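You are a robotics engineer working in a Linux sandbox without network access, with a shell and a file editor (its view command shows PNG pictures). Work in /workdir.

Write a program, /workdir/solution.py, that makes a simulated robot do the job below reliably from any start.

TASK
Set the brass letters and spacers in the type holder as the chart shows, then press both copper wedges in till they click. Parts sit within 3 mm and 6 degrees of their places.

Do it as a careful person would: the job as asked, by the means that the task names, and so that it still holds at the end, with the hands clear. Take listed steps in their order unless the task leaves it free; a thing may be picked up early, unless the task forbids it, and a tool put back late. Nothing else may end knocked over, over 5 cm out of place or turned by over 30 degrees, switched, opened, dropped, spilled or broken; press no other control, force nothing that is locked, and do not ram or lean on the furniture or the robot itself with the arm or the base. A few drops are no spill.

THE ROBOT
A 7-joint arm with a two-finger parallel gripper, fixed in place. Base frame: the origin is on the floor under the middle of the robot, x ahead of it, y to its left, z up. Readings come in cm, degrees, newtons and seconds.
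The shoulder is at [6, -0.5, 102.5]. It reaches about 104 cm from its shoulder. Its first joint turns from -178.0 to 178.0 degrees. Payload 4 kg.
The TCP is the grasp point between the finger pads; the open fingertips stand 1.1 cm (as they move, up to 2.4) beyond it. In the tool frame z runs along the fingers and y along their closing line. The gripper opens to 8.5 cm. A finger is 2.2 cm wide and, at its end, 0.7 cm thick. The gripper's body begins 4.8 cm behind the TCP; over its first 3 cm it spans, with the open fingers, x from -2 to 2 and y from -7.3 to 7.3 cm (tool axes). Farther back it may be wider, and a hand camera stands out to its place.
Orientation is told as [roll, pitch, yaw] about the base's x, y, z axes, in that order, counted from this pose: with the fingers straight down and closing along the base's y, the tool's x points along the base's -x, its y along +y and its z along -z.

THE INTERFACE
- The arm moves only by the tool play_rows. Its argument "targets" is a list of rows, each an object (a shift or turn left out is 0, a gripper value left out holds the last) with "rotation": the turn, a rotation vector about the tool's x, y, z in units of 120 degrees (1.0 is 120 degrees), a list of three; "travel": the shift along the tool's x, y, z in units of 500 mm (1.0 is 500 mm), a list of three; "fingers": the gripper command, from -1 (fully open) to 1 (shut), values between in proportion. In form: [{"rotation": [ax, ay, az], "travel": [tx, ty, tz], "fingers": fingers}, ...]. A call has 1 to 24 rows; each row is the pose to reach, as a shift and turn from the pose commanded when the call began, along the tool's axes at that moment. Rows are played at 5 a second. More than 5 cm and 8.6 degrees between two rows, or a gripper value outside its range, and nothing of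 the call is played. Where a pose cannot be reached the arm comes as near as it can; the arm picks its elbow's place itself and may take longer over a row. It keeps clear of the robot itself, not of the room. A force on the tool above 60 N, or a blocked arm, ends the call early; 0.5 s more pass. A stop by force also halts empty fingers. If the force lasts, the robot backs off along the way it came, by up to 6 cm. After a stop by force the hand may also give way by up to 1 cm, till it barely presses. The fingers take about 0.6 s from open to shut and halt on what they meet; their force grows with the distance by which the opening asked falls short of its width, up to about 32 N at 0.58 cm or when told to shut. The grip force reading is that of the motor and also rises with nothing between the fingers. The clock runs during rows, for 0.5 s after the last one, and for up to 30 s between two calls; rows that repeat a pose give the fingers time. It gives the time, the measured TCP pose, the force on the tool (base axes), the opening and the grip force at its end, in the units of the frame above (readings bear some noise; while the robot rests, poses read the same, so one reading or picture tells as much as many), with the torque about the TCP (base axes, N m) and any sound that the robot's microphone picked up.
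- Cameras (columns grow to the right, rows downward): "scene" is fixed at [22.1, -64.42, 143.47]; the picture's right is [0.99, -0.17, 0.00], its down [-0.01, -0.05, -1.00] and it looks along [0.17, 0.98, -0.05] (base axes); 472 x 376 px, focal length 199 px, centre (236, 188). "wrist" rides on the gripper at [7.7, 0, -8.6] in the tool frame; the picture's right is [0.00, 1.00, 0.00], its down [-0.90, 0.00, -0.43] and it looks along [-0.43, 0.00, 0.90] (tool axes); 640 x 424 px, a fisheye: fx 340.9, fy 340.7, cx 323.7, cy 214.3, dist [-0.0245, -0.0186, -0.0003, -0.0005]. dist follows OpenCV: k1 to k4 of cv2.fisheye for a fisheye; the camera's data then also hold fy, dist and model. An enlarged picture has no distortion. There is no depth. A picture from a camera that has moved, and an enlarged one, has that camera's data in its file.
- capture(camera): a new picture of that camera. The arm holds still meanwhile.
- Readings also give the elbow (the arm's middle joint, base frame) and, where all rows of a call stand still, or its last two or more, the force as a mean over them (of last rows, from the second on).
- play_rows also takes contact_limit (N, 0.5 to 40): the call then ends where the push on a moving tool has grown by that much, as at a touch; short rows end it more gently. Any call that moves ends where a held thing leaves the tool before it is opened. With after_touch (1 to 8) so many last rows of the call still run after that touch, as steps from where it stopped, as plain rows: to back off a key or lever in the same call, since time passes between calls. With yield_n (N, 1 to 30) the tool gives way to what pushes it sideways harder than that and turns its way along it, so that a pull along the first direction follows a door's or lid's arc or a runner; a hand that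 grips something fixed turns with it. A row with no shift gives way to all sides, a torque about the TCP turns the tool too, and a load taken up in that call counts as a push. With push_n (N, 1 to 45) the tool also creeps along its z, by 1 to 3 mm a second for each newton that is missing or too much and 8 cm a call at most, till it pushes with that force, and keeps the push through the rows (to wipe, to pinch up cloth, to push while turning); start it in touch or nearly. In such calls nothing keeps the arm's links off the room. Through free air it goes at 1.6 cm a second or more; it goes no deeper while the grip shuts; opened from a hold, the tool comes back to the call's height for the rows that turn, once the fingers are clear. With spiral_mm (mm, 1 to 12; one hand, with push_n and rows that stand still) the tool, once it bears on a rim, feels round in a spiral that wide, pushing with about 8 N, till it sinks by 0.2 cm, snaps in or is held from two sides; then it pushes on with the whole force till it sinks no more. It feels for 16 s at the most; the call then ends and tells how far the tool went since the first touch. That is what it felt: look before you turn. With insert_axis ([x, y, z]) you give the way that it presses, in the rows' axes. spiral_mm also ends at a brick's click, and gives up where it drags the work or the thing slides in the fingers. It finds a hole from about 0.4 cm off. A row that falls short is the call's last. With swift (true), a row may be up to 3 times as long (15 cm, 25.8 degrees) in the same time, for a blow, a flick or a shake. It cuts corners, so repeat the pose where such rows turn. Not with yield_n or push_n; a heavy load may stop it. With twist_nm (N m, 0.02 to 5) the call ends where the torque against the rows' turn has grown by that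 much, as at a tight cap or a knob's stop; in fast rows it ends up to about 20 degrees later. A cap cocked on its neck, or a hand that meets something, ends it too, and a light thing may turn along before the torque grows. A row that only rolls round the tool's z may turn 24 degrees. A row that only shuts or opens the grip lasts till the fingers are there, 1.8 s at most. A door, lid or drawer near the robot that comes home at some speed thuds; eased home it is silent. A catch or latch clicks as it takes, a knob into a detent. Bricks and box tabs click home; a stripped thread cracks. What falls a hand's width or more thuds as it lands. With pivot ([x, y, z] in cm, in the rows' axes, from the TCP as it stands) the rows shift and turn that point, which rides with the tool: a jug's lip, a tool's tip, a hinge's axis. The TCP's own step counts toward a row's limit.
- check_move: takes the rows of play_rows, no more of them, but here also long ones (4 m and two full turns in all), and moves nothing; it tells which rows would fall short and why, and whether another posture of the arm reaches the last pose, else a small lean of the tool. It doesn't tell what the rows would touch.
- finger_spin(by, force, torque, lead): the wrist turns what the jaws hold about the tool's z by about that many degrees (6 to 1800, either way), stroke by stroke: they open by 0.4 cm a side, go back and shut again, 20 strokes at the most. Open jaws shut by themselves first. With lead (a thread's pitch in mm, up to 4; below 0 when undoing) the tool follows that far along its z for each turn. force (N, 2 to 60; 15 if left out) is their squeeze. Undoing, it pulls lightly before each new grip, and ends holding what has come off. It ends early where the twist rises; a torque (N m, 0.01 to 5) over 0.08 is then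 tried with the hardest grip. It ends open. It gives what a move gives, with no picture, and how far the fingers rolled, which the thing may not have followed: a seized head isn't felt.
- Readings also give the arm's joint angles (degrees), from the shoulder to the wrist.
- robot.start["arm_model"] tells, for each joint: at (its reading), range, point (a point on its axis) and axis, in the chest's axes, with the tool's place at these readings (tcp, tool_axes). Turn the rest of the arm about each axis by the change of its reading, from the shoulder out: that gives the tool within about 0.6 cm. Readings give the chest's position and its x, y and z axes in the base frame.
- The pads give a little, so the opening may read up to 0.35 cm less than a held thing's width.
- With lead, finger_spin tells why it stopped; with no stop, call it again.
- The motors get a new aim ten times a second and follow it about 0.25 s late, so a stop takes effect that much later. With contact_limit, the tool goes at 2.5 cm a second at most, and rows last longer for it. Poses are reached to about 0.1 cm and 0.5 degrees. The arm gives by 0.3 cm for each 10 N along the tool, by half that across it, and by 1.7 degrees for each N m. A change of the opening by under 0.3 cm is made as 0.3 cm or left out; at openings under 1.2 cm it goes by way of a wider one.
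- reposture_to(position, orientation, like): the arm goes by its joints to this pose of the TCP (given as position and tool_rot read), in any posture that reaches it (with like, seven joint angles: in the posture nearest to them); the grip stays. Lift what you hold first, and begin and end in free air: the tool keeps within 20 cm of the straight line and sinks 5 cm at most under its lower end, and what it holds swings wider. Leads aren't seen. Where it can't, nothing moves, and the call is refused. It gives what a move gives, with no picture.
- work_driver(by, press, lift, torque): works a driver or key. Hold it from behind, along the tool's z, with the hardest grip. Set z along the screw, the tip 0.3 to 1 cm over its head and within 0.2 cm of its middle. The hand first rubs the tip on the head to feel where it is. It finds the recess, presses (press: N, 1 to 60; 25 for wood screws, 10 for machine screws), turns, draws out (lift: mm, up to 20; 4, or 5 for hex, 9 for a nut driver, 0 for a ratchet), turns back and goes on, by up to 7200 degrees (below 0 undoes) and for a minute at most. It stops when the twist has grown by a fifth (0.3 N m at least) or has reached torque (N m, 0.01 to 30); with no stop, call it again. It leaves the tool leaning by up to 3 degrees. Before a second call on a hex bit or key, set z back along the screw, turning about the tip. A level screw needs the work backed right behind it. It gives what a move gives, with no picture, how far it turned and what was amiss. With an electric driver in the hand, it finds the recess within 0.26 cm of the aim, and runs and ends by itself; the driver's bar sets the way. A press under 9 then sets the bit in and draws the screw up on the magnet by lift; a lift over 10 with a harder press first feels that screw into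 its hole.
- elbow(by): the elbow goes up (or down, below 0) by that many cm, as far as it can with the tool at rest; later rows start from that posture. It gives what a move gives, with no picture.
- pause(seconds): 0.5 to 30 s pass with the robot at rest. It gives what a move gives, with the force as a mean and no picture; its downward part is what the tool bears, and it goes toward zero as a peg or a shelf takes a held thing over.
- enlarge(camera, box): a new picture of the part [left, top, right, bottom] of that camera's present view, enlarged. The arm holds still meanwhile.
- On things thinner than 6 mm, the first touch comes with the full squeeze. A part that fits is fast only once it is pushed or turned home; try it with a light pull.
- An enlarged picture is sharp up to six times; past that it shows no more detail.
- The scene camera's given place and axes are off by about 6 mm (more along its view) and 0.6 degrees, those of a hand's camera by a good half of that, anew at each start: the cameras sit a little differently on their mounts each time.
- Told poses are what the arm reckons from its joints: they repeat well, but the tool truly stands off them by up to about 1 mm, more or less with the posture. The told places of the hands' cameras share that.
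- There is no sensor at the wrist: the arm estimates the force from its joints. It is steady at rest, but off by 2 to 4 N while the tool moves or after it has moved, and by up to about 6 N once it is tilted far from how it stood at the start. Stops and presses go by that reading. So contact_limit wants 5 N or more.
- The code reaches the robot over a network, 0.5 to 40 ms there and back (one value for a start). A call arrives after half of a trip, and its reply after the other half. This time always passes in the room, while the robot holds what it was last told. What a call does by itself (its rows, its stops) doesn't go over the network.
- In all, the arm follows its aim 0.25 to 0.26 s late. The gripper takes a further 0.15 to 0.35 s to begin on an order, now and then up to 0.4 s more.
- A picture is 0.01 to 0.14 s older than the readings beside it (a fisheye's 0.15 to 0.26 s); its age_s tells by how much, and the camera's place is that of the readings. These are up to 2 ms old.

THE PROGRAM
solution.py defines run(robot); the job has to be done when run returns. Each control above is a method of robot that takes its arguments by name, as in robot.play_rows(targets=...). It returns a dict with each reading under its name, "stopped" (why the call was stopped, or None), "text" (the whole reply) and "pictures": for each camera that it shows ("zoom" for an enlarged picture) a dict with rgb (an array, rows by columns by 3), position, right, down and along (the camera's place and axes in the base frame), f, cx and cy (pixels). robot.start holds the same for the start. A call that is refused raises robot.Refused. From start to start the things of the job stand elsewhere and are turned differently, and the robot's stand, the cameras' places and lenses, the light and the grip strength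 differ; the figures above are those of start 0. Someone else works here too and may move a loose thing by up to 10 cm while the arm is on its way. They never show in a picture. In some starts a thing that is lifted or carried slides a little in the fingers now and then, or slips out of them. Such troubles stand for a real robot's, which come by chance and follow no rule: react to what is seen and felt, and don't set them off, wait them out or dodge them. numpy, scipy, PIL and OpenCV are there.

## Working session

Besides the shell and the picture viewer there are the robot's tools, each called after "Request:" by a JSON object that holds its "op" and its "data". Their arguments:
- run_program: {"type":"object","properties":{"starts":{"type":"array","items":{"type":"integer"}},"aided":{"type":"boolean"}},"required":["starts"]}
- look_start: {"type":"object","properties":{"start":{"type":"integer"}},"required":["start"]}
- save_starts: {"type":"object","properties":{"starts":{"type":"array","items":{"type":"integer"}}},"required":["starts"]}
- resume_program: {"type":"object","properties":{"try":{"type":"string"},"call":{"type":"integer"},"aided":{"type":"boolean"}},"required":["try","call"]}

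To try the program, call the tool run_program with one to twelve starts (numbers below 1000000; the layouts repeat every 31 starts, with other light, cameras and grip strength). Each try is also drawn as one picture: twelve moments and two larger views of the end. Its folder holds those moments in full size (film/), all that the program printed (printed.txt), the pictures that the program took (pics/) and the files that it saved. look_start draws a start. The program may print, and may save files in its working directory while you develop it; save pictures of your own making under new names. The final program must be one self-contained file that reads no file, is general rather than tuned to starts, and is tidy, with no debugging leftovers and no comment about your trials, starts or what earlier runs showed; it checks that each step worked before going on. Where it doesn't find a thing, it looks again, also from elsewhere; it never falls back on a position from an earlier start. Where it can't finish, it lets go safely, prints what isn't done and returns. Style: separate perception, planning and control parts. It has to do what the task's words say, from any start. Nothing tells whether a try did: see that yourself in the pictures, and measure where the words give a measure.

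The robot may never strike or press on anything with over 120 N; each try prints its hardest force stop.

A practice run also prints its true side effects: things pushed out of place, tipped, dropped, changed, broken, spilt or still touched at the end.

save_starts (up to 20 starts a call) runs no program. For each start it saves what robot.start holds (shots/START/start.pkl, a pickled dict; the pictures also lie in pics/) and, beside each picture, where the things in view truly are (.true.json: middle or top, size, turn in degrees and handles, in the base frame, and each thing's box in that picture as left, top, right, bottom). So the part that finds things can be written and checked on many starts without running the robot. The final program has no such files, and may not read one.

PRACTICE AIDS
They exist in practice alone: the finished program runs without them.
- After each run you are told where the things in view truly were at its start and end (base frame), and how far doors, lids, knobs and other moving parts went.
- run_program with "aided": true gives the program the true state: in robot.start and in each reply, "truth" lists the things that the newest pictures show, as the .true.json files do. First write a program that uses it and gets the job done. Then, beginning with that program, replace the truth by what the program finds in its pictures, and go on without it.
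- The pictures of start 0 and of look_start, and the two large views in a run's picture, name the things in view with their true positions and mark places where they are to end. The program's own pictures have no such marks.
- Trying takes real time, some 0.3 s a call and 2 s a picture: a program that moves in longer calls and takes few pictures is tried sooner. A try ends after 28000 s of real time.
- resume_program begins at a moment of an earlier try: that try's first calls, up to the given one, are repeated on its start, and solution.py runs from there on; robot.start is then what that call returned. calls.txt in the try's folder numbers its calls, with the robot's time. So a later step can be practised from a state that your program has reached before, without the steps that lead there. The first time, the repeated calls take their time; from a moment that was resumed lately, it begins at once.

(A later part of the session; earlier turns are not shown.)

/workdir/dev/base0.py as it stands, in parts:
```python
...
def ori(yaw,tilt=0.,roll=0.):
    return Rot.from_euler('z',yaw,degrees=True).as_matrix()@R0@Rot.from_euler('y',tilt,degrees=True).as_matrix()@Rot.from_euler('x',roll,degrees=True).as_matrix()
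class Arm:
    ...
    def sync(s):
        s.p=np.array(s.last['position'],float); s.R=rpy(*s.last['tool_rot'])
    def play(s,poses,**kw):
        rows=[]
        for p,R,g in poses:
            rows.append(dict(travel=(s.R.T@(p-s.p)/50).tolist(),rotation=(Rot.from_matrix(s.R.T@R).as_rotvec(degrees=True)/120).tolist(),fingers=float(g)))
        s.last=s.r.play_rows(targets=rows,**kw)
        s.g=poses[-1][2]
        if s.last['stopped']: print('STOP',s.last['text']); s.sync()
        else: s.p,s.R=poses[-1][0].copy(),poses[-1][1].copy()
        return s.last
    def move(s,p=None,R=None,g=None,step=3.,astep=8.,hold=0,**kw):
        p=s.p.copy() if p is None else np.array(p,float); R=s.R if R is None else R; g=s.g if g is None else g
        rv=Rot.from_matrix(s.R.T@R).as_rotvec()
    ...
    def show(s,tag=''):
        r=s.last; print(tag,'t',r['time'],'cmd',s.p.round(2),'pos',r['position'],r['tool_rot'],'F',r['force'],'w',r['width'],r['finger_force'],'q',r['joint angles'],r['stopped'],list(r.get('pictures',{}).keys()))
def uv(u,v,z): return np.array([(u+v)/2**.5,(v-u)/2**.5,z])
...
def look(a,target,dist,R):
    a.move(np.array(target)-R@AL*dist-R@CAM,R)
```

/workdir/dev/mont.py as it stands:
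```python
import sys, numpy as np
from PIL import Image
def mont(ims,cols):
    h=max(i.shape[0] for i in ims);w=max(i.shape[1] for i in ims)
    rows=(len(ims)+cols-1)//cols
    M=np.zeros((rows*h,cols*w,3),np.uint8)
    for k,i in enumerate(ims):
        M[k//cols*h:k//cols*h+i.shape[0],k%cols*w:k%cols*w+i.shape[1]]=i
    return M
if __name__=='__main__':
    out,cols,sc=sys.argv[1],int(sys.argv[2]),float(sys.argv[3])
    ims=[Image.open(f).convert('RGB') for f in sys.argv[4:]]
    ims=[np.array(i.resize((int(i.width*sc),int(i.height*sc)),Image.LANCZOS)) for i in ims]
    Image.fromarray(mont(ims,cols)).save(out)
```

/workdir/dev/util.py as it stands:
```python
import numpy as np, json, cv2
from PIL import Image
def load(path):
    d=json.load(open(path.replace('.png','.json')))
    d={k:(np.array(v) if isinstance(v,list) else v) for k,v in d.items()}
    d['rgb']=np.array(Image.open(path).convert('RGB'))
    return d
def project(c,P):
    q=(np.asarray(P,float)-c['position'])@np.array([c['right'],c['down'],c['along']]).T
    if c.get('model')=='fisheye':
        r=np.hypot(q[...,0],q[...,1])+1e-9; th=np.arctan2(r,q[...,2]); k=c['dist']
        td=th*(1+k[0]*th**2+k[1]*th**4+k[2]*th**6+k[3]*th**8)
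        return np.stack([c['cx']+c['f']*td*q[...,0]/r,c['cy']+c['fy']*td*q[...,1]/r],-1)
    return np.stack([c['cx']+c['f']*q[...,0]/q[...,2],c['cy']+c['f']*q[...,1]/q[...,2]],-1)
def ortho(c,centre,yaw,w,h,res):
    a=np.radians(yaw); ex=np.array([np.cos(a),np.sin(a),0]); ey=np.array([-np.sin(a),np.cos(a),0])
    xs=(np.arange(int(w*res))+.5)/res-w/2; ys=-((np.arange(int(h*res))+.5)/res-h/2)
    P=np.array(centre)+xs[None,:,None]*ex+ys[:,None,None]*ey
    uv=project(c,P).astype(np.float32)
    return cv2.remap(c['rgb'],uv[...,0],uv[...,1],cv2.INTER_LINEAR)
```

Request:
{"op": "run_program", "data": {"starts": [1]}}

```text
start 1: the program ran to its end; ended at 50 s after 38 calls; force stops 0; side effects: none; picture: runs/004_start1/film.png
truly, at the start (base frame, cm): type holder middle [32.7, 45.5, 89.5], turned -42.0 degrees; spacer middle [12.1, 59.6, 90.0], turned -128.0 degrees; letter d block middle [27.2, 72.8, 89.7], turned 70.0 degrees; letter n block middle [40.6, 24.3, 89.7], turned 71.0 degrees; letter a block middle [5.8, 76.7, 89.7], turned -168.0 degrees; letter h block middle [36.6, 30.8, 89.7], turned -169.0 degrees; spacer middle [67.1, 30.3, 89.5], turned 23.0 degrees; spacer middle [53.7, 27.3, 90.0], turned 156.0 degrees; letter e block middle [5.8, 58.0, 89.7], turned -178.0 degrees; letter d block middle [60.3, 27.2, 90.2], turned -69.0 degrees; letter a block middle [27.2, 38.1, 89.7], turned -71.0 degrees; letter m block middle [18.1, 47.3, 89.7], turned -46.0 degrees; spacer middle [44.9, 44.2, 89.5], turned -21.0 degrees; copper wedge middle [-0.4, 69.4, 89.3], turned 38.0 degrees; copper wedge middle [31.7, 34.9, 89.3], turned -148.0 degrees; type tray middle [52.5, 27.0, 88.9], turned -45.0 degrees
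truly, at the end (base frame, cm): type holder middle [33.5, 45.9, 89.5], turned -42.0 degrees; spacer middle [12.1, 59.6, 90.0], turned -128.0 degrees; letter d block middle [27.2, 72.8, 89.7], turned 70.0 degrees; letter n block middle [40.6, 24.3, 89.7], turned 71.0 degrees; letter a block middle [5.8, 76.7, 89.7], turned -168.0 degrees; letter h block middle [36.6, 30.8, 89.7], turned -169.0 degrees; spacer middle [67.1, 30.3, 89.5], turned 23.0 degrees; spacer middle [53.7, 27.3, 90.0], turned 156.0 degrees; letter e block middle [5.8, 58.0, 89.7], turned -178.0 degrees; letter d block middle [60.3, 27.2, 90.2], turned -69.0 degrees; letter a block middle [27.2, 38.1, 89.7], turned -71.0 degrees; letter m block middle [18.1, 47.3, 89.7], turned -46.0 degrees; spacer middle [44.9, 44.2, 89.5], turned -21.0 degrees; copper wedge middle [-0.4, 69.4, 89.3], turned 38.0 degrees; copper wedge middle [31.7, 34.9, 89.3], turned -148.0 degrees; letter o block middle [19.4, 60.3, 90.2], turned 133.0 degrees
[0.6, 1.3, 0.3] w 3.0 0.1 q [58.3, 35.8, -10.9, 56.4, 6.1, 88.3, 70.6] None []
2 t 29.4 cmd [ 30.68  49.97 104.95] pos [30.66, 49.92, 104.91] [0.0, 0.3, -42.0] F [0.7, 1.4, 0.4] w 2.0 0.1 q [58.3, 35.8, -10.9, 56.4, 6.1, 88.3, 70.6] None []
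1 t 31.0 cmd [ 30.68  49.97 104.95] pos [30.66, 49.92, 104.91] [0.0, 0.3, -42.0] F [0.5, 1.4, 0.3] w 1.0 0.0 q [58.3, 35.8, -10.9, 56.4, 6.1, 88.3, 70.6] None []
0 t 32.7 cmd [ 30.68  49.97 104.95] pos [30.66, 49.92, 104.91] [0.0, 0.3, -42.0] F [0.5, 1.4, 0.3] w 0.0 29.0 q [58.3, 35.8, -10.9, 56.4, 6.1, 88.3, 70.6] None []
chart t 36.6 cmd [ 48.48  45.56 115.15] pos [34.33, 48.98, 114.92] [0.1, 2.8, 32.0] F [-0.7, 1.4, 1.0] w 0.0 29.1 q [58.8, 44.4, -1.6, 20.6, -0.2, 117.4, 151.9] None []
STOP time: 41.9
position: [24.43, 45.75, 90.89]
tool_rot: [11.3, -0.4, -49.4]
force: [-2.1, -3.5, 5.9]
ft_torque: [-0.23, -0.39, 0.26]
width: 0.0
finger_force: 29.3
joint angles: [79.2, 26.8, 10.6, 100.2, 1.7, 43.7, 59.3]
elbow: [10.1, 18.6, 140.0]
joints allow a turn about the tool's z of: [130.0, -170.0]
chest position: [-0.02, -0.02, 102.48]
chest axes: [[1.0, 0.0, 0.0001], [0.0, 1.0, 0.0002], [-0.0001, -0.0002, 1.0]]
stopped in row 3: the force on the tool changed by as much as was asked; the commanded pose now lies on the row's line, as far along as the tool got
touch table t 41.9 cmd [24.43 45.75 90.89] pos [24.43, 45.75, 90.89] [11.3, -0.4, -49.4] F [-2.1, -3.5, 5.9] w 0.0 29.3 q [79.2, 26.8, 10.6, 100.2, 1.7, 43.7, 59.3] stopped in row 3: the force on the tool changed by as much as was asked; the commanded pose now lies on the row's line, as far along as the tool got []
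STOP time: 47.6
position: [29.38, 48.65, 92.89]
tool_rot: [0.1, -0.1, -42.1]
force: [-0.8, 0.8, 3.4]
ft_torque: [-0.07, -0.01, 0.28]
width: 0.0
finger_force: 28.6
joint angles: [67.9, 36.5, 6.4, 76.9, -4.0, 66.7, 76.7]
elbow: [15.9, 22.98, 136.29]
joints allow a turn about the tool's z of: [290.0, -140.0]
chest position: [-0.01, 0.0, 102.48]
chest axes: [[1.0, 0.0, 0.0], [0.0, 1.0, 0.0], [0.0, 0.0, 1.0]]
stopped in row 11: the force on the tool changed by as much as was asked; the commanded pose now lies on the row's line, as far along as the tool got
touch holder t 47.6 cmd [29.38 48.65 92.89] pos [29.38, 48.65, 92.89] [0.1, -0.1, -42.1] F [-0.8, 0.8, 3.4] w 0.0 28.6 q [67.9, 36.5, 6.4, 76.9, -4.0, 66.7, 76.7] stopped in row 11: the force on the tool changed by as much as was asked; the commanded pose now lies on the row's line, as far along as the tool got []
```

```bash
cd /workdir; ls runs/004_start1/pics | grep png | tr '\n' ' '; head -12 runs/004_start1/printed.txt | cut -c1-200; python3 -c "
import sys,glob; sys.path.insert(0,'dev')
from util import *; from mont import mont
fs=sorted(glob.glob('runs/004_start1/pics/*zoom.png'))
c=np.array([32.7,45.5,90.5])+4.5*np.array([-.743,.669,0])
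ims=[]
for f in fs[:4]:
    o=ortho(load(f),c,-42,16,10,45).copy()
    for x in range(-7,8): cv2.line(o,(int((x+8)*45),0),(int((x+8)*45),12),(255,0,0),1)
    for y in range(-4,5): cv2.line(o,(0,int((5-y)*45)),(12,int((5-y)*45)),(255,0,0),1)
    ims.append(o)
Image.fromarray(mont(ims,2)).save('tmp/m.png')
"
```

```text
000_scene.png 000_wrist.png 003_zoom.png 006_zoom.png 008_zoom.png 011_zoom.png 015_zoom.png 019_wrist.png 021_wrist.png 023_wrist.png 026_wrist.png 028_wrist.png 030_wrist.png 033_wrist.png 036_zoom.png holder t 3.2 cmd [ 28.15  47.17 101.74] pos [28.1, 47.17, 101.74] [0.1, 0.2, 47.9] F [0.6, -1.9, 2.1] w 8.52 0.0 q [46.5, 34.5, -34.0, 69.7, 18.5, 81.2, 149.4] None []
holder t 6.2 cmd [ 28.01  49.72 101.74] pos [27.91, 49.74, 101.76] [0.0, 0.1, -42.0] F [0.5, -0.4, -0.2] w 8.52 0.0 q [59.7, 34.4, -12.2, 64.9, 6.8, 81.4, 67.1] None []
holder t 9.2 cmd [ 30.57  49.85 101.74] pos [30.56, 49.92, 101.76] [-0.1, 0.0, -132.3] F [-0.6, -0.4, -0.3] w 8.52 0.1 q [68.1, 35.4, 8.9, 62.2, -5.3, 82.7, -12.4] None []
holder t 12.1 cmd [ 30.7   47.3  101.74] pos [30.63, 47.26, 101.69] [0.0, 0.1, 137.9] F [0.1, 1.5, 0.3] w 8.52 0.0 q [78.3, 33.5, 29.7, 68.7, -16.0, 81.7, -92.6] None []
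holder t 17.3 cmd [30.68 49.97 96.95] pos [30.63, 49.95, 97.05] [0.1, -20.2, -132.0] F [-1.0, 0.8, 0.0] w 8.52 0.0 q [63.3, 55.2, 7.8, 35.4, -10.3, 109.4, -11.4] None []
8 t 22.5 cmd [ 30.68  49.97 104.95] pos [30.66, 49.92, 104.91] [0.0, 0.3, -42.0] F [0.4, 1.4, 0.3] w 8.0 0.1 q [58.3, 35.8, -10.9, 56.4, 6.1, 88.3, 70.6] None []
6 t 24.2 cmd [ 30.68  49.97 104.95] pos [30.66, 49.92, 104.91] [0.0, 0.3, -42.0] F [0.5, 1.4, 0.2] w 6.0 0.0 q [58.3, 35.8, -10.9, 56.4, 6.1, 88.3, 70.6] None []
4 t 26.0 cmd [ 30.68  49.97 104.95] pos [30.66, 49.92, 104.91] [0.0, 0.3, -42.0] F [0.5, 1.4, 0.2] w 4.0 0.2 q [58.3, 35.8, -10.9, 56.4, 6.1, 88.3, 70.6] None []
3 t 27.7 cmd [ 30.68  49.97 104.95] pos [30.66, 49.92, 104.91] [0.0, 0.3, -42.0] F [0.6, 1.3, 0.3] w 3.0 0.1 q [58.3, 35.8, -10.9, 56.4, 6.1, 88.3, 70.6] None []
2 t 29.4 cmd [ 30.68  49.97 104.95] pos [30.66, 49.92, 104.91] [0.0, 0.3, -42.0] F [0.7, 1.4, 0.4] w 2.0 0.1 q [58.3, 35.8, -10.9, 56.4, 6.1, 88.3, 70.6] None []
1 t 31.0 cmd [ 30.68  49.97 104.95] pos [30.66, 49.92, 104.91] [0.0, 0.3, -42.0] F [0.5, 1.4, 0.3] w 1.0 0.0 q [58.3, 35.8, -10.9, 56.4, 6.1, 88.3, 70.6] None []
0 t 32.7 cmd [ 30.68  49.97 104.95] pos [30.66, 49.92, 104.91] [0.0, 0.3, -42.0] F [0.5, 1.4, 0.3] w 0.0 29.0 q [58.3, 35.8, -10.9, 56.4, 6.1, 88.3, 70.6] None []
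```

View /workdir/tmp/m.png

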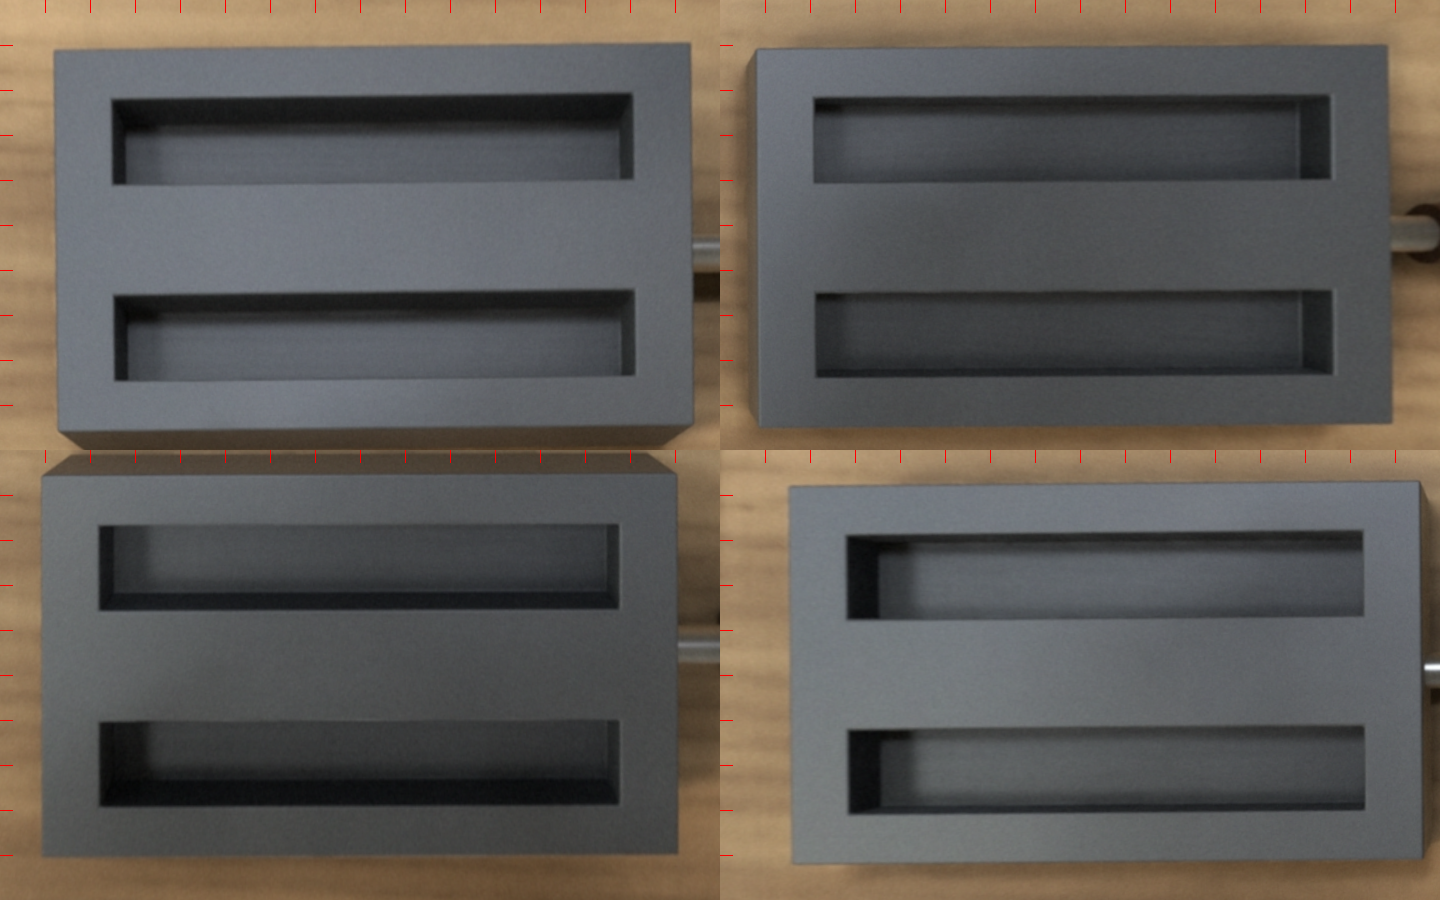

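```bash
cd /workdir; python3 - <<'EOF'
s=open('dev/base0.py').read()
s=s.replace("        else: s.p,s.R=poses[-1][0].copy(),poses[-1][1].copy()\n","        else:\n            s.p,s.R=poses[-1][0].copy(),poses[-1][1].copy()\n            if np.linalg.norm(s.p-s.last['position'])>0.5 and not kw: print('SHORT',s.p,s.last['text']); s.sync(); s.last['stopped']='short'\n")
open('dev/base0.py','w').write(s)
EOF
cat dev/base0.py > solution.py; cat >> solution.py <<'EOF'
def run(robot):
    a=Arm(robot)
    a.move([35,25,115],ori(-30))
    T={}
    def note(r):
        for t in r['truth']: T[(t['name'],tuple(t['centre']))]=t
    for u,v,yaw in [(32,48,-140),(12,48,-130),(-10,48,-120),(-30,48,-100),(-42,44,-90)]:
        a.move(uv(u,v,114),ori(yaw,20)); a.show('survey')
        note(robot.capture(camera='wrist'))
    note(robot.enlarge(camera='scene',box=[200,150,330,280]))
    for t in T.values(): print(t)
    things=sorted([t for t in T.values() if t['size'][0]<3],key=lambda t:t['centre'][0]-t['centre'][1])
    for t in things:
        c=np.array(t['centre']); d=c[:2]-[6,0]
        if np.linalg.norm(d)>66: continue
        az=np.degrees(np.arctan2(d[1],d[0]))
        y=az-180+((t['yaw']+30-(az-180))+45)%90-45
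        look(a,c,18,ori(y)); print(t['name'],c,t['yaw'],y)
        robot.enlarge(camera='wrist',box=[270,161,376,267])
    a.move([35,35,104],ori(-45)); a.show('p')
    for k in range(4):
        a.move(a.p+np.array([35,35,104])-a.last['position']); a.show('corr')
    for k in range(3):
        a.move(a.p+[0,0,-1],step=0.25); a.show('down')
    for k in range(4):
        a.move(a.p+[0.03,0,0]); a.show('side')
    a.move(hold=3); a.show('hold')
    a.move(a.p+[0,0,-1],step=0.25,contact_limit=8); a.show('down')
    a.move(a.p+[0,0,-1],step=0.25,hold=2); a.show('down')
    print(robot.check_move(targets=[dict(travel=[-1,0,0])])['text'])
    print(robot.check_move(targets=[dict(travel=[-0.1,0,0])]))
    print(robot.check_move(targets=[dict(rotation=[0,0,-1.2])])['text'])
EOF
```

```text
(no output)
```

Request:
{"op": "run_program", "data": {"starts": [0], "aided": true}}

```text
start 0: the program ran to its end; ended at 36 s after 48 calls; force stops 0; side effects: none; picture: runs/005_start0/film.png
truly, at the start (base frame, cm): type holder middle [38.4, 40.5, 89.5], turned -47.0 degrees; spacer middle [19.4, 56.6, 90.0], turned -5.0 degrees; letter n block middle [67.5, 16.6, 90.2], turned -125.0 degrees; letter a block middle [15.4, 49.9, 89.7], turned -113.0 degrees; letter h block middle [49.1, 30.9, 89.7], turned -87.0 degrees; spacer middle [52.8, 31.2, 89.2], turned 149.0 degrees; spacer middle [37.1, 31.6, 89.5], turned 46.0 degrees; letter d block middle [58.1, 7.6, 89.7], turned -136.0 degrees; letter a block middle [28.3, 37.9, 89.7], turned 74.0 degrees; letter m block middle [42.0, 23.9, 89.7], turned -44.0 degrees
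truly, at the end (base frame, cm): type holder middle [38.4, 40.5, 89.5], turned -47.0 degrees; letter n block middle [67.5, 16.6, 90.2], turned -125.0 degrees; letter h block middle [49.1, 30.9, 89.7], turned -87.0 degrees; spacer middle [52.8, 31.2, 89.2], turned 149.0 degrees; spacer middle [37.1, 31.6, 89.5], turned 46.0 degrees; letter d block middle [58.1, 7.6, 89.7], turned -136.0 degrees; letter a block middle [28.3, 37.9, 89.7], turned 74.0 degrees; letter m block middle [42.0, 23.9, 89.7], turned -44.0 degrees; spacer middle [66.2, 20.2, 90.0], turned -138.0 degrees; letter o block middle [26.5, 53.3, 90.2], turned 133.0 degrees; letter l block middle [58.9, 27.2, 90.2], turned -49.0 degrees; setting chart middle [59.7, 42.7, 94.1], turned -45.0 degrees; type tray middle [22.4, 57.1, 88.9], turned -45.0 degrees; type tray middle [59.5, 20.0, 88.9], turned -45.0 degrees; wooden edge slicker middle [51.1, 65.9, 89.7], turned -43.0 degrees; belt end blank middle [78.3, 40.2, 88.7], turned -42.0 degrees
30.9, -51.5, 86.1, 24.5, 74.8, 63.1] None []
down t 36.0 cmd [35.14 35.03 99.02] pos [35.1, 35.06, 98.99] [0.1, 0.1, -44.8] F [-0.9, -0.3, -0.7] w 8.52 0.1 q [18.3, 31.4, -51.1, 87.3, 25.0, 73.3, 62.7] None []
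every row is in reach
{'stopped': None, 'text': 'every row is in reach', 'every row is in reach': '', 'truth': [{'name': 'type holder', 'centre': [38.4, 40.5, 89.5], 'size': [22.6, 8.4, 2.0], 'yaw': -47.0, 'tilt': 0, 'foot_top_z': [88.5, 90.5]}, {'name': 'spacer', 'centre': [19.4, 56.6, 90.0], 'size': [1.4, 1.8, 2.0], 'yaw': -5.0, 'tilt': 0, 'foot_top_z': [89.0, 91.0]}, {'name': 'letter n block', 'centre': [67.5, 16.6, 90.2], 'size': [1.8, 1.8, 2.3], 'yaw': -125.0, 'tilt': 0, 'foot_top_z': [89.0, 91.3]}, {'name': 'letter a block', 'centre': [15.4, 49.9, 89.7], 'size': [2.0, 1.8, 2.3], 'yaw': -113.0, 'tilt': 0, 'foot_top_z': [88.5, 90.8]}, {'name': 'letter h block', 'centre': [49.1, 30.9, 89.7], 'size': [1.6, 1.8, 2.3], 'yaw': -87.0, 'tilt': 0, 'foot_top_z': [88.5, 90.8]}, {'name': 'spacer', 'centre': [52.8, 31.2, 89.2], 'size': [1.4, 1.8, 2.0], 'yaw': 149.0, 'tilt': 90, 'foot_top_z': [88.5, 89.9]}, {'name': 'spacer', 'centre': [37.1, 31.6, 89.5], 'size': [1.4, 1.8, 2.0], 'yaw': 46.0, 'tilt': 0, 'foot_top_z': [88.5, 90.5]}, {'name': 'letter d block', 'centre': [58.1, 7.6, 89.7], 'size': [1.5, 1.8, 2.3], 'yaw': -136.0, 'tilt': 0, 'foot_top_z': [88.5, 90.8]}, {'name': 'letter a block', 'centre': [28.3, 37.9, 89.7], 'size': [2.0, 1.8, 2.3], 'yaw': 74.0, 'tilt': 0, 'foot_top_z': [88.5, 90.8]}, {'name': 'letter m block', 'centre': [42.0, 23.9, 89.7], 'size': [2.1, 1.8, 2.3], 'yaw': -44.0, 'tilt': 0, 'foot_top_z': [88.5, 90.8]}, {'name': 'spacer', 'centre': [66.2, 20.2, 90.0], 'size': [1.4, 1.8, 2.0], 'yaw': -138.0, 'tilt': 0, 'foot_top_z': [89.0, 91.0]}, {'name': 'letter o block', 'centre': [26.5, 53.3, 90.2], 'size': [1.7, 1.8, 2.3], 'yaw': 133.0, 'tilt': 0, 'foot_top_z': [89.0, 91.3]}, {'name': 'letter l block', 'centre': [58.9, 27.2, 90.2], 'size': [1.2, 1.8, 2.3], 'yaw': -49.0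, 'tilt': 0, 'foot_top_z': [89.0, 91.3]}, {'name': 'setting chart', 'centre': [59.7, 42.7, 94.1], 'size': [40.0, 13.2, 11.2], 'yaw': -45.0, 'tilt': 0, 'foot_top_z': [88.5, 99.7]}, {'name': 'type tray', 'centre': [22.4, 57.1, 88.9], 'size': [20.0, 16.0, 0.9], 'yaw': -45.0, 'tilt': 0, 'foot_top_z': [88.5, 89.4]}, {'name': 'type tray', 'centre': [59.5, 20.0, 88.9], 'size': [20.0, 16.0, 0.9], 'yaw': -45.0, 'tilt': 0, 'foot_top_z': [88.5, 89.4]}], 'pictures': {}}
every row is in reach
```

```bash
cd /workdir; grep -v "^{'" runs/005_start0/printed.txt | cut -c1-190; grep "^{'name" runs/005_start0/printed.txt | grep -v "block\|spacer\|wedge" | sed "s/'//g" | cut -c1-140;  python3 dev/mont.py tmp/m.png 3 1 $(ls runs/005_start0/pics/*wrist.png | tail -5); python3 dev/mont.py tmp/m2.png 4 0.6 $(ls runs/005_start0/pics/*zoom.png | tail -n +2)
```

```text
SHORT [ 35.  25. 115.] time: 1.5
position: [35.86, -4.89, 119.18]
tool_rot: [-0.1, 0.1, -5.2]
force: [0.1, 0.1, -1.2]
ft_torque: [0.04, -0.09, -0.14]
width: 8.52
finger_force: 0.1
joint angles: [3.6, -1.3, 12.8, 81.0, 0.3, 100.3, -176.0]
elbow: [5.19, -0.6, 144.49]
out of reach, approached as far as the arm can: row 3 (row 3: joint 7 at its end (1 is at the shoulder); short by 2.2 cm and 2.0 degrees)
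joints allow a turn about the tool's z of: [0.0, -350.0]
chest position: [-0.01, 0.0, 102.46]
chest axes: [[1.0, 0.0, 0.0], [0.0, 1.0, 0.0], [0.0, 0.0, 1.0]]
SHORT [ 56.56854249  11.3137085  114.        ] time: 2.2
position: [35.86, -4.9, 119.18]
tool_rot: [0.0, 0.0, -5.2]
force: [0.2, 0.2, -1.3]
ft_torque: [0.01, -0.08, -0.15]
width: 8.52
finger_force: 0.0
joint angles: [3.6, -1.3, 12.8, 81.0, 0.3, 100.3, -176.0]
elbow: [5.19, -0.6, 144.49]
out of reach, approached as far as the arm can: row 1 (row 1: joint 7 at its end (1 is at the shoulder); short by 1.6 cm and 8.0 degrees)
joints allow a turn about the tool's z of: [0.0, -350.0]
chest position: [-0.01, 0.0, 102.46]
chest axes: [[1.0, 0.0, 0.0], [0.0, 1.0, 0.0], [0.0, 0.0, 1.0]]
survey t 2.2 cmd [ 35.86  -4.9  119.18] pos [35.86, -4.9, 119.18] [0.0, 0.0, -5.2] F [0.2, 0.2, -1.3] w 8.52 0.0 q [3.6, -1.3, 12.8, 81.0, 0.3, 100.3, -176.0] short []
SHORT [ 42.42640687  25.45584412 114.        ] time: 3.0
position: [35.86, -4.9, 119.18]
tool_rot: [0.0, 0.0, -5.2]
force: [0.2, 0.2, -1.2]
ft_torque: [0.04, -0.08, -0.14]
width: 8.52
finger_force: 0.1
joint angles: [3.6, -1.3, 12.8, 81.0, 0.3, 100.3, -176.0]
elbow: [5.19, -0.6, 144.49]
out of reach, approached as far as the arm can: row 1 (row 1: joint 7 at its end (1 is at the shoulder); short by 2.0 cm and 8.0 degrees)
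joints allow a turn about the tool's z of: [0.0, -350.0]
chest position: [-0.01, 0.0, 102.46]
chest axes: [[1.0, 0.0, 0.0], [0.0, 1.0, 0.0], [0.0, 0.0, 1.0]]
survey t 3.0 cmd [ 35.86  -4.9  119.18] pos [35.86, -4.9, 119.18] [0.0, 0.0, -5.2] F [0.2, 0.2, -1.2] w 8.52 0.1 q [3.6, -1.3, 12.8, 81.0, 0.3, 100.3, -176.0] short []
SHORT [ 26.87005769  41.01219331 114.        ] time: 3.8
position: [35.86, -4.9, 119.18]
tool_rot: [0.0, 0.0, -5.2]
force: [0.2, 0.2, -1.3]
ft_torque: [0.05, -0.09, -0.15]
width: 8.52
finger_force: 0.1
joint angles: [3.6, -1.3, 12.8, 81.0, 0.3, 100.3, -176.0]
elbow: [5.19, -0.6, 144.49]
out of reach, approached as far as the arm can: row 1 (row 1: joint 7 at its end (1 is at the shoulder); short by 2.9 cm and 7.0 degrees)
joints allow a turn about the tool's z of: [0.0, -350.0]
chest position: [-0.01, 0.0, 102.46]
chest axes: [[1.0, 0.0, 0.0], [0.0, 1.0, 0.0], [0.0, 0.0, 1.0]]
survey t 3.8 cmd [ 35.86  -4.9  119.18] pos [35.86, -4.9, 119.18] [0.0, 0.0, -5.2] F [0.2, 0.2, -1.3] w 8.52 0.1 q [3.6, -1.3, 12.8, 81.0, 0.3, 100.3, -176.0] short []
SHORT [ 12.72792206  55.15432893 114.        ] time: 4.6
position: [35.86, -4.9, 119.18]
tool_rot: [0.0, 0.0, -5.2]
force: [0.1, 0.2, -1.3]
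ft_torque: [0.02, -0.12, -0.15]
width: 8.52
finger_force: 0.0
joint angles: [3.6, -1.3, 12.8, 81.0, 0.3, 100.3, -176.0]
elbow: [5.19, -0.6, 144.49]
out of reach, approached as far as the arm can: row 1 (row 1: joint 7 at its end (1 is at the shoulder); short by 2.9 cm and 4.0 degrees)
joints allow a turn about the tool's z of: [0.0, -350.0]
chest position: [-0.01, 0.0, 102.46]
chest axes: [[1.0, 0.0, 0.0], [0.0, 1.0, 0.0], [0.0, 0.0, 1.0]]
survey t 4.6 cmd [ 35.86  -4.9  119.18] pos [35.86, -4.9, 119.18] [0.0, 0.0, -5.2] F [0.1, 0.2, -1.3] w 8.52 0.0 q [3.6, -1.3, 12.8, 81.0, 0.3, 100.3, -176.0] short []
SHORT [  2.79204502  58.18273585 114.2072    ] time: 5.4
position: [35.86, -4.9, 119.18]
tool_rot: [0.0, 0.0, -5.2]
force: [0.1, 0.2, -1.3]
ft_torque: [0.03, -0.09, -0.15]
width: 8.52
finger_force: 0.1
joint angles: [3.6, -1.3, 12.8, 81.0, 0.3, 100.3, -176.0]
elbow: [5.19, -0.6, 144.49]
out of reach, approached as far as the arm can: row 1 (row 1: joint 7 at its end (1 is at the shoulder); short by 3.0 cm and 3.0 degrees)
joints allow a turn about the tool's z of: [0.0, -350.0]
chest position: [-0.01, 0.0, 102.46]
chest axes: [[1.0, 0.0, 0.0], [0.0, 1.0, 0.0], [0.0, 0.0, 1.0]]
survey t 5.4 cmd [ 35.86  -4.9  119.18] pos [35.86, -4.9, 119.18] [0.0, 0.0, -5.2] F [0.1, 0.2, -1.3] w 8.52 0.1 q [3.6, -1.3, 12.8, 81.0, 0.3, 100.3, -176.0] short []
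SHORT [19.36635959 56.6721421  97.6324    ] time: 6.2
position: [35.86, -4.9, 119.18]
tool_rot: [0.0, 0.0, -5.2]
force: [0.1, 0.2, -1.3]
ft_torque: [0.02, -0.12, -0.14]
width: 8.52
finger_force: 0.0
joint angles: [3.6, -1.3, 12.8, 81.0, 0.3, 100.3, -176.0]
elbow: [5.19, -0.6, 144.49]
out of reach, approached as far as the arm can: row 1 (row 1: joint 7 at its end (1 is at the shoulder); short by 2.9 cm and 3.0 degrees)
joints allow a turn about the tool's z of: [0.0, -350.0]
chest position: [-0.01, 0.0, 102.46]
chest axes: [[1.0, 0.0, 0.0], [0.0, 1.0, 0.0], [0.0, 0.0, 1.0]]
spacer [19.4 56.6 90. ] -5.0 -65.0
SHORT [15.3902992  49.97900667 97.3324    ] time: 7.0
position: [35.86, -4.9, 119.18]
tool_rot: [0.0, 0.0, -5.2]
force: [0.2, 0.2, -1.3]
ft_torque: [0.03, -0.09, -0.14]
width: 8.52
finger_force: 0.0
joint angles: [3.6, -1.3, 12.8, 81.0, 0.3, 100.3, -176.0]
elbow: [5.19, -0.6, 144.49]
out of reach, approached as far as the arm can: row 1 (row 1: joint 7 at its end (1 is at the shoulder); short by 3.0 cm and 4.0 degrees)
joints allow a turn about the tool's z of: [0.0, -350.0]
chest position: [-0.01, 0.0, 102.46]
chest axes: [[1.0, 0.0, 0.0], [0.0, 1.0, 0.0], [0.0, 0.0, 1.0]]
letter a block [15.4 49.9 89.7] -113.0 -83.0
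SHORT [28.28074302 37.97723554 97.3324    ] time: 7.8
position: [35.86, -4.9, 119.18]
tool_rot: [0.0, 0.0, -5.2]
force: [0.1, 0.2, -1.3]
ft_torque: [0.03, -0.1, -0.14]
width: 8.52
finger_force: 0.0
joint angles: [3.6, -1.3, 12.8, 81.0, 0.3, 100.3, -176.0]
elbow: [5.19, -0.6, 144.49]
out of reach, approached as far as the arm can: row 1 (row 1: joint 7 at its end (1 is at the shoulder); short by 2.9 cm and 4.0 degrees)
joints allow a turn about the tool's z of: [0.0, -350.0]
chest position: [-0.01, 0.0, 102.46]
chest axes: [[1.0, 0.0, 0.0], [0.0, 1.0, 0.0], [0.0, 0.0, 1.0]]
letter a block [28.3 37.9 89.7] 74.0 -76.0
SHORT [37.11925698 31.67723554 97.1324    ] time: 8.6
position: [35.86, -4.9, 119.18]
tool_rot: [0.0, 0.0, -5.2]
force: [0.1, 0.2, -1.3]
ft_torque: [0.03, -0.1, -0.13]
width: 8.52
finger_force: 0.1
joint angles: [3.6, -1.3, 12.8, 81.0, 0.3, 100.3, -176.0]
elbow: [5.19, -0.6, 144.49]
out of reach, approached as far as the arm can: row 1 (row 1: joint 7 at its end (1 is at the shoulder); short by 2.9 cm and 7.0 degrees)
joints allow a turn about the tool's z of: [0.0, -350.0]
chest position: [-0.01, 0.0, 102.46]
chest axes: [[1.0, 0.0, 0.0], [0.0, 1.0, 0.0], [0.0, 0.0, 1.0]]
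spacer [37.1 31.6 89.5] 46.0 -104.0
SHORT [42.01925698 23.97723554 97.3324    ] time: 9.3
position: [35.86, -4.9, 119.18]
tool_rot: [0.0, 0.0, -5.2]
force: [0.1, 0.2, -1.3]
ft_torque: [0.02, -0.11, -0.15]
width: 8.52
finger_force: 0.1
joint angles: [3.6, -1.3, 12.8, 81.0, 0.3, 100.3, -176.0]
elbow: [5.19, -0.6, 144.49]
out of reach, approached as far as the arm can: row 1 (row 1: joint 7 at its end (1 is at the shoulder); short by 2.8 cm and 8.0 degrees)
joints allow a turn about the tool's z of: [0.0, -350.0]
chest position: [-0.01, 0.0, 102.46]
chest axes: [[1.0, 0.0, 0.0], [0.0, 1.0, 0.0], [0.0, 0.0, 1.0]]
letter m block [42.  23.9 89.7] -44.0 -104.0
SHORT [49.16675818 30.94335327 97.3324    ] time: 10.1
position: [35.86, -4.9, 119.18]
tool_rot: [0.0, 0.0, -5.2]
force: [0.1, 0.1, -1.3]
ft_torque: [0.03, -0.1, -0.16]
width: 8.52
finger_force: 0.1
joint angles: [3.6, -1.3, 12.8, 81.0, 0.3, 100.3, -176.0]
elbow: [5.19, -0.6, 144.49]
out of reach, approached as far as the arm can: row 1 (row 1: joint 7 at its end (1 is at the shoulder); short by 2.4 cm and 8.0 degrees)
joints allow a turn about the tool's z of: [0.0, -350.0]
chest position: [-0.01, 0.0, 102.46]
chest axes: [[1.0, 0.0, 0.0], [0.0, 1.0, 0.0], [0.0, 0.0, 1.0]]
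letter h block [49.1 30.9 89.7] -87.0 -147.0
SHORT [52.87958788 31.19861079 96.8324    ] time: 10.9
position: [35.86, -4.9, 119.18]
tool_rot: [0.0, 0.0, -5.2]
force: [0.1, 0.2, -1.3]
ft_torque: [0.03, -0.12, -0.17]
width: 8.52
finger_force: 0.0
joint angles: [3.6, -1.3, 12.8, 81.0, 0.3, 100.3, -176.0]
elbow: [5.19, -0.6, 144.49]
out of reach, approached as far as the arm can: row 1 (row 1: joint 7 at its end (1 is at the shoulder); short by 2.1 cm and 8.0 degrees)
joints allow a turn about the tool's z of: [0.0, -350.0]
chest position: [-0.01, 0.0, 102.46]
chest axes: [[1.0, 0.0, 0.0], [0.0, 1.0, 0.0], [0.0, 0.0, 1.0]]
spacer [52.8 31.2 89.2] 149.0 -180.99999999999997
letter d block [58.1  7.6 89.7] -136.0 -196.0
letter n block [67.5 16.6 90.2] -125.0 -185.0
p t 21.7 cmd [ 35.  35. 104.] pos [34.96, 35.03, 104.03] [0.2, 0.0, -45.1] F [-0.9, -0.2, -0.6] w 8.52 0.0 q [18.7, 28.5, -51.3, 81.0, 22.2, 80.8, 64.9] None []
corr t 22.4 cmd [ 35.04  34.97 103.97] pos [34.96, 34.99, 103.96] [0.1, 0.1, -44.8] F [-0.3, 0.2, -0.8] w 8.52 0.1 q [18.5, 28.5, -51.4, 81.2, 22.2, 80.7, 65.3] None []
corr t 23.2 cmd [ 35.08  34.98 104.01] pos [35.08, 34.96, 103.95] [0.1, 0.1, -44.8] F [-0.7, -1.3, -1.1] w 8.52 0.0 q [18.5, 28.7, -51.3, 81.0, 22.2, 80.8, 65.4] None []
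corr t 23.9 cmd [ 35.    35.02 104.06] pos [34.98, 34.99, 104.04] [0.1, 0.1, -44.8] F [-0.7, -0.8, -1.0] w 8.52 0.2 q [18.6, 28.5, -51.4, 81.0, 22.1, 80.9, 65.3] None []
corr t 24.6 cmd [ 35.02  35.03 104.02] pos [34.99, 34.99, 104.03] [0.1, 0.1, -44.8] F [-0.7, -0.7, -1.1] w 8.52 0.1 q [18.5, 28.5, -51.4, 81.0, 22.1, 80.9, 65.3] None []
down t 26.0 cmd [ 35.02  35.03 103.02] pos [34.95, 34.99, 102.95] [0.0, 0.1, -44.8] F [-0.7, -0.6, -0.7] w 8.52 0.0 q [17.9, 29.4, -52.5, 82.4, 23.2, 79.4, 64.3] None []
down t 27.3 cmd [ 35.02  35.03 102.02] pos [34.95, 35.0, 101.95] [0.0, 0.1, -44.8] F [-0.3, 0.2, 0.3] w 8.52 0.1 q [18.0, 29.8, -52.2, 83.8, 23.6, 77.9, 63.9] None []
down t 28.6 cmd [ 35.02  35.03 101.02] pos [34.97, 35.03, 100.95] [0.0, 0.1, -44.8] F [-0.8, 0.0, -1.6] w 8.52 0.0 q [18.1, 30.3, -51.8, 85.0, 24.1, 76.3, 63.4] None []
side t 29.4 cmd [ 35.05  35.03 101.02] pos [34.97, 35.04, 100.99] [0.1, 0.1, -44.8] F [-0.8, 0.0, -1.6] w 8.52 0.0 q [18.1, 30.3, -51.9, 85.0, 24.0, 76.3, 63.4] None []
side t 30.1 cmd [ 35.08  35.03 101.02] pos [35.08, 35.01, 100.99] [0.1, 0.1, -44.8] F [-1.4, 0.2, -1.4] w 8.52 0.0 q [18.0, 30.4, -51.8, 84.9, 24.1, 76.4, 63.6] None []
side t 30.9 cmd [ 35.11  35.03 101.02] pos [35.07, 35.01, 100.98] [0.1, 0.1, -44.8] F [-1.5, 0.3, -1.5] w 8.52 0.0 q [18.0, 30.4, -51.8, 84.9, 24.1, 76.3, 63.6] None []
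side t 31.6 cmd [ 35.14  35.03 101.02] pos [35.07, 35.01, 100.99] [0.1, 0.1, -44.8] F [-1.4, 0.3, -1.4] w 8.52 0.1 q [18.0, 30.4, -51.8, 84.9, 24.1, 76.3, 63.6] None []
hold t 32.9 cmd [ 35.14  35.03 101.02] pos [35.07, 35.01, 100.98] [0.1, 0.1, -44.8] F [-1.5, 0.2, -1.4] w 8.52 0.0 q [18.0, 30.4, -51.8, 84.9, 24.1, 76.3, 63.6] None []
down t 34.3 cmd [ 35.14  35.03 100.02] pos [35.08, 35.05, 99.97] [0.0, 0.1, -44.8] F [0.2, -0.7, 0.4] w 8.52 0.0 q [18.2, 30.9, -51.5, 86.1, 24.5, 74.8, 63.1] None []
down t 36.0 cmd [35.14 35.03 99.02] pos [35.1, 35.06, 98.99] [0.1, 0.1, -44.8] F [-0.9, -0.3, -0.7] w 8.52 0.1 q [18.3, 31.4, -51.1, 87.3, 25.0, 73.3, 62.7] None []
every row is in reach
every row is in reach
{name: type holder, centre: [38.4, 40.5, 89.5], size: [22.6, 8.4, 2.0], yaw: -47.0, tilt: 0, foot_top_z: [88.5, 90.5]}
```

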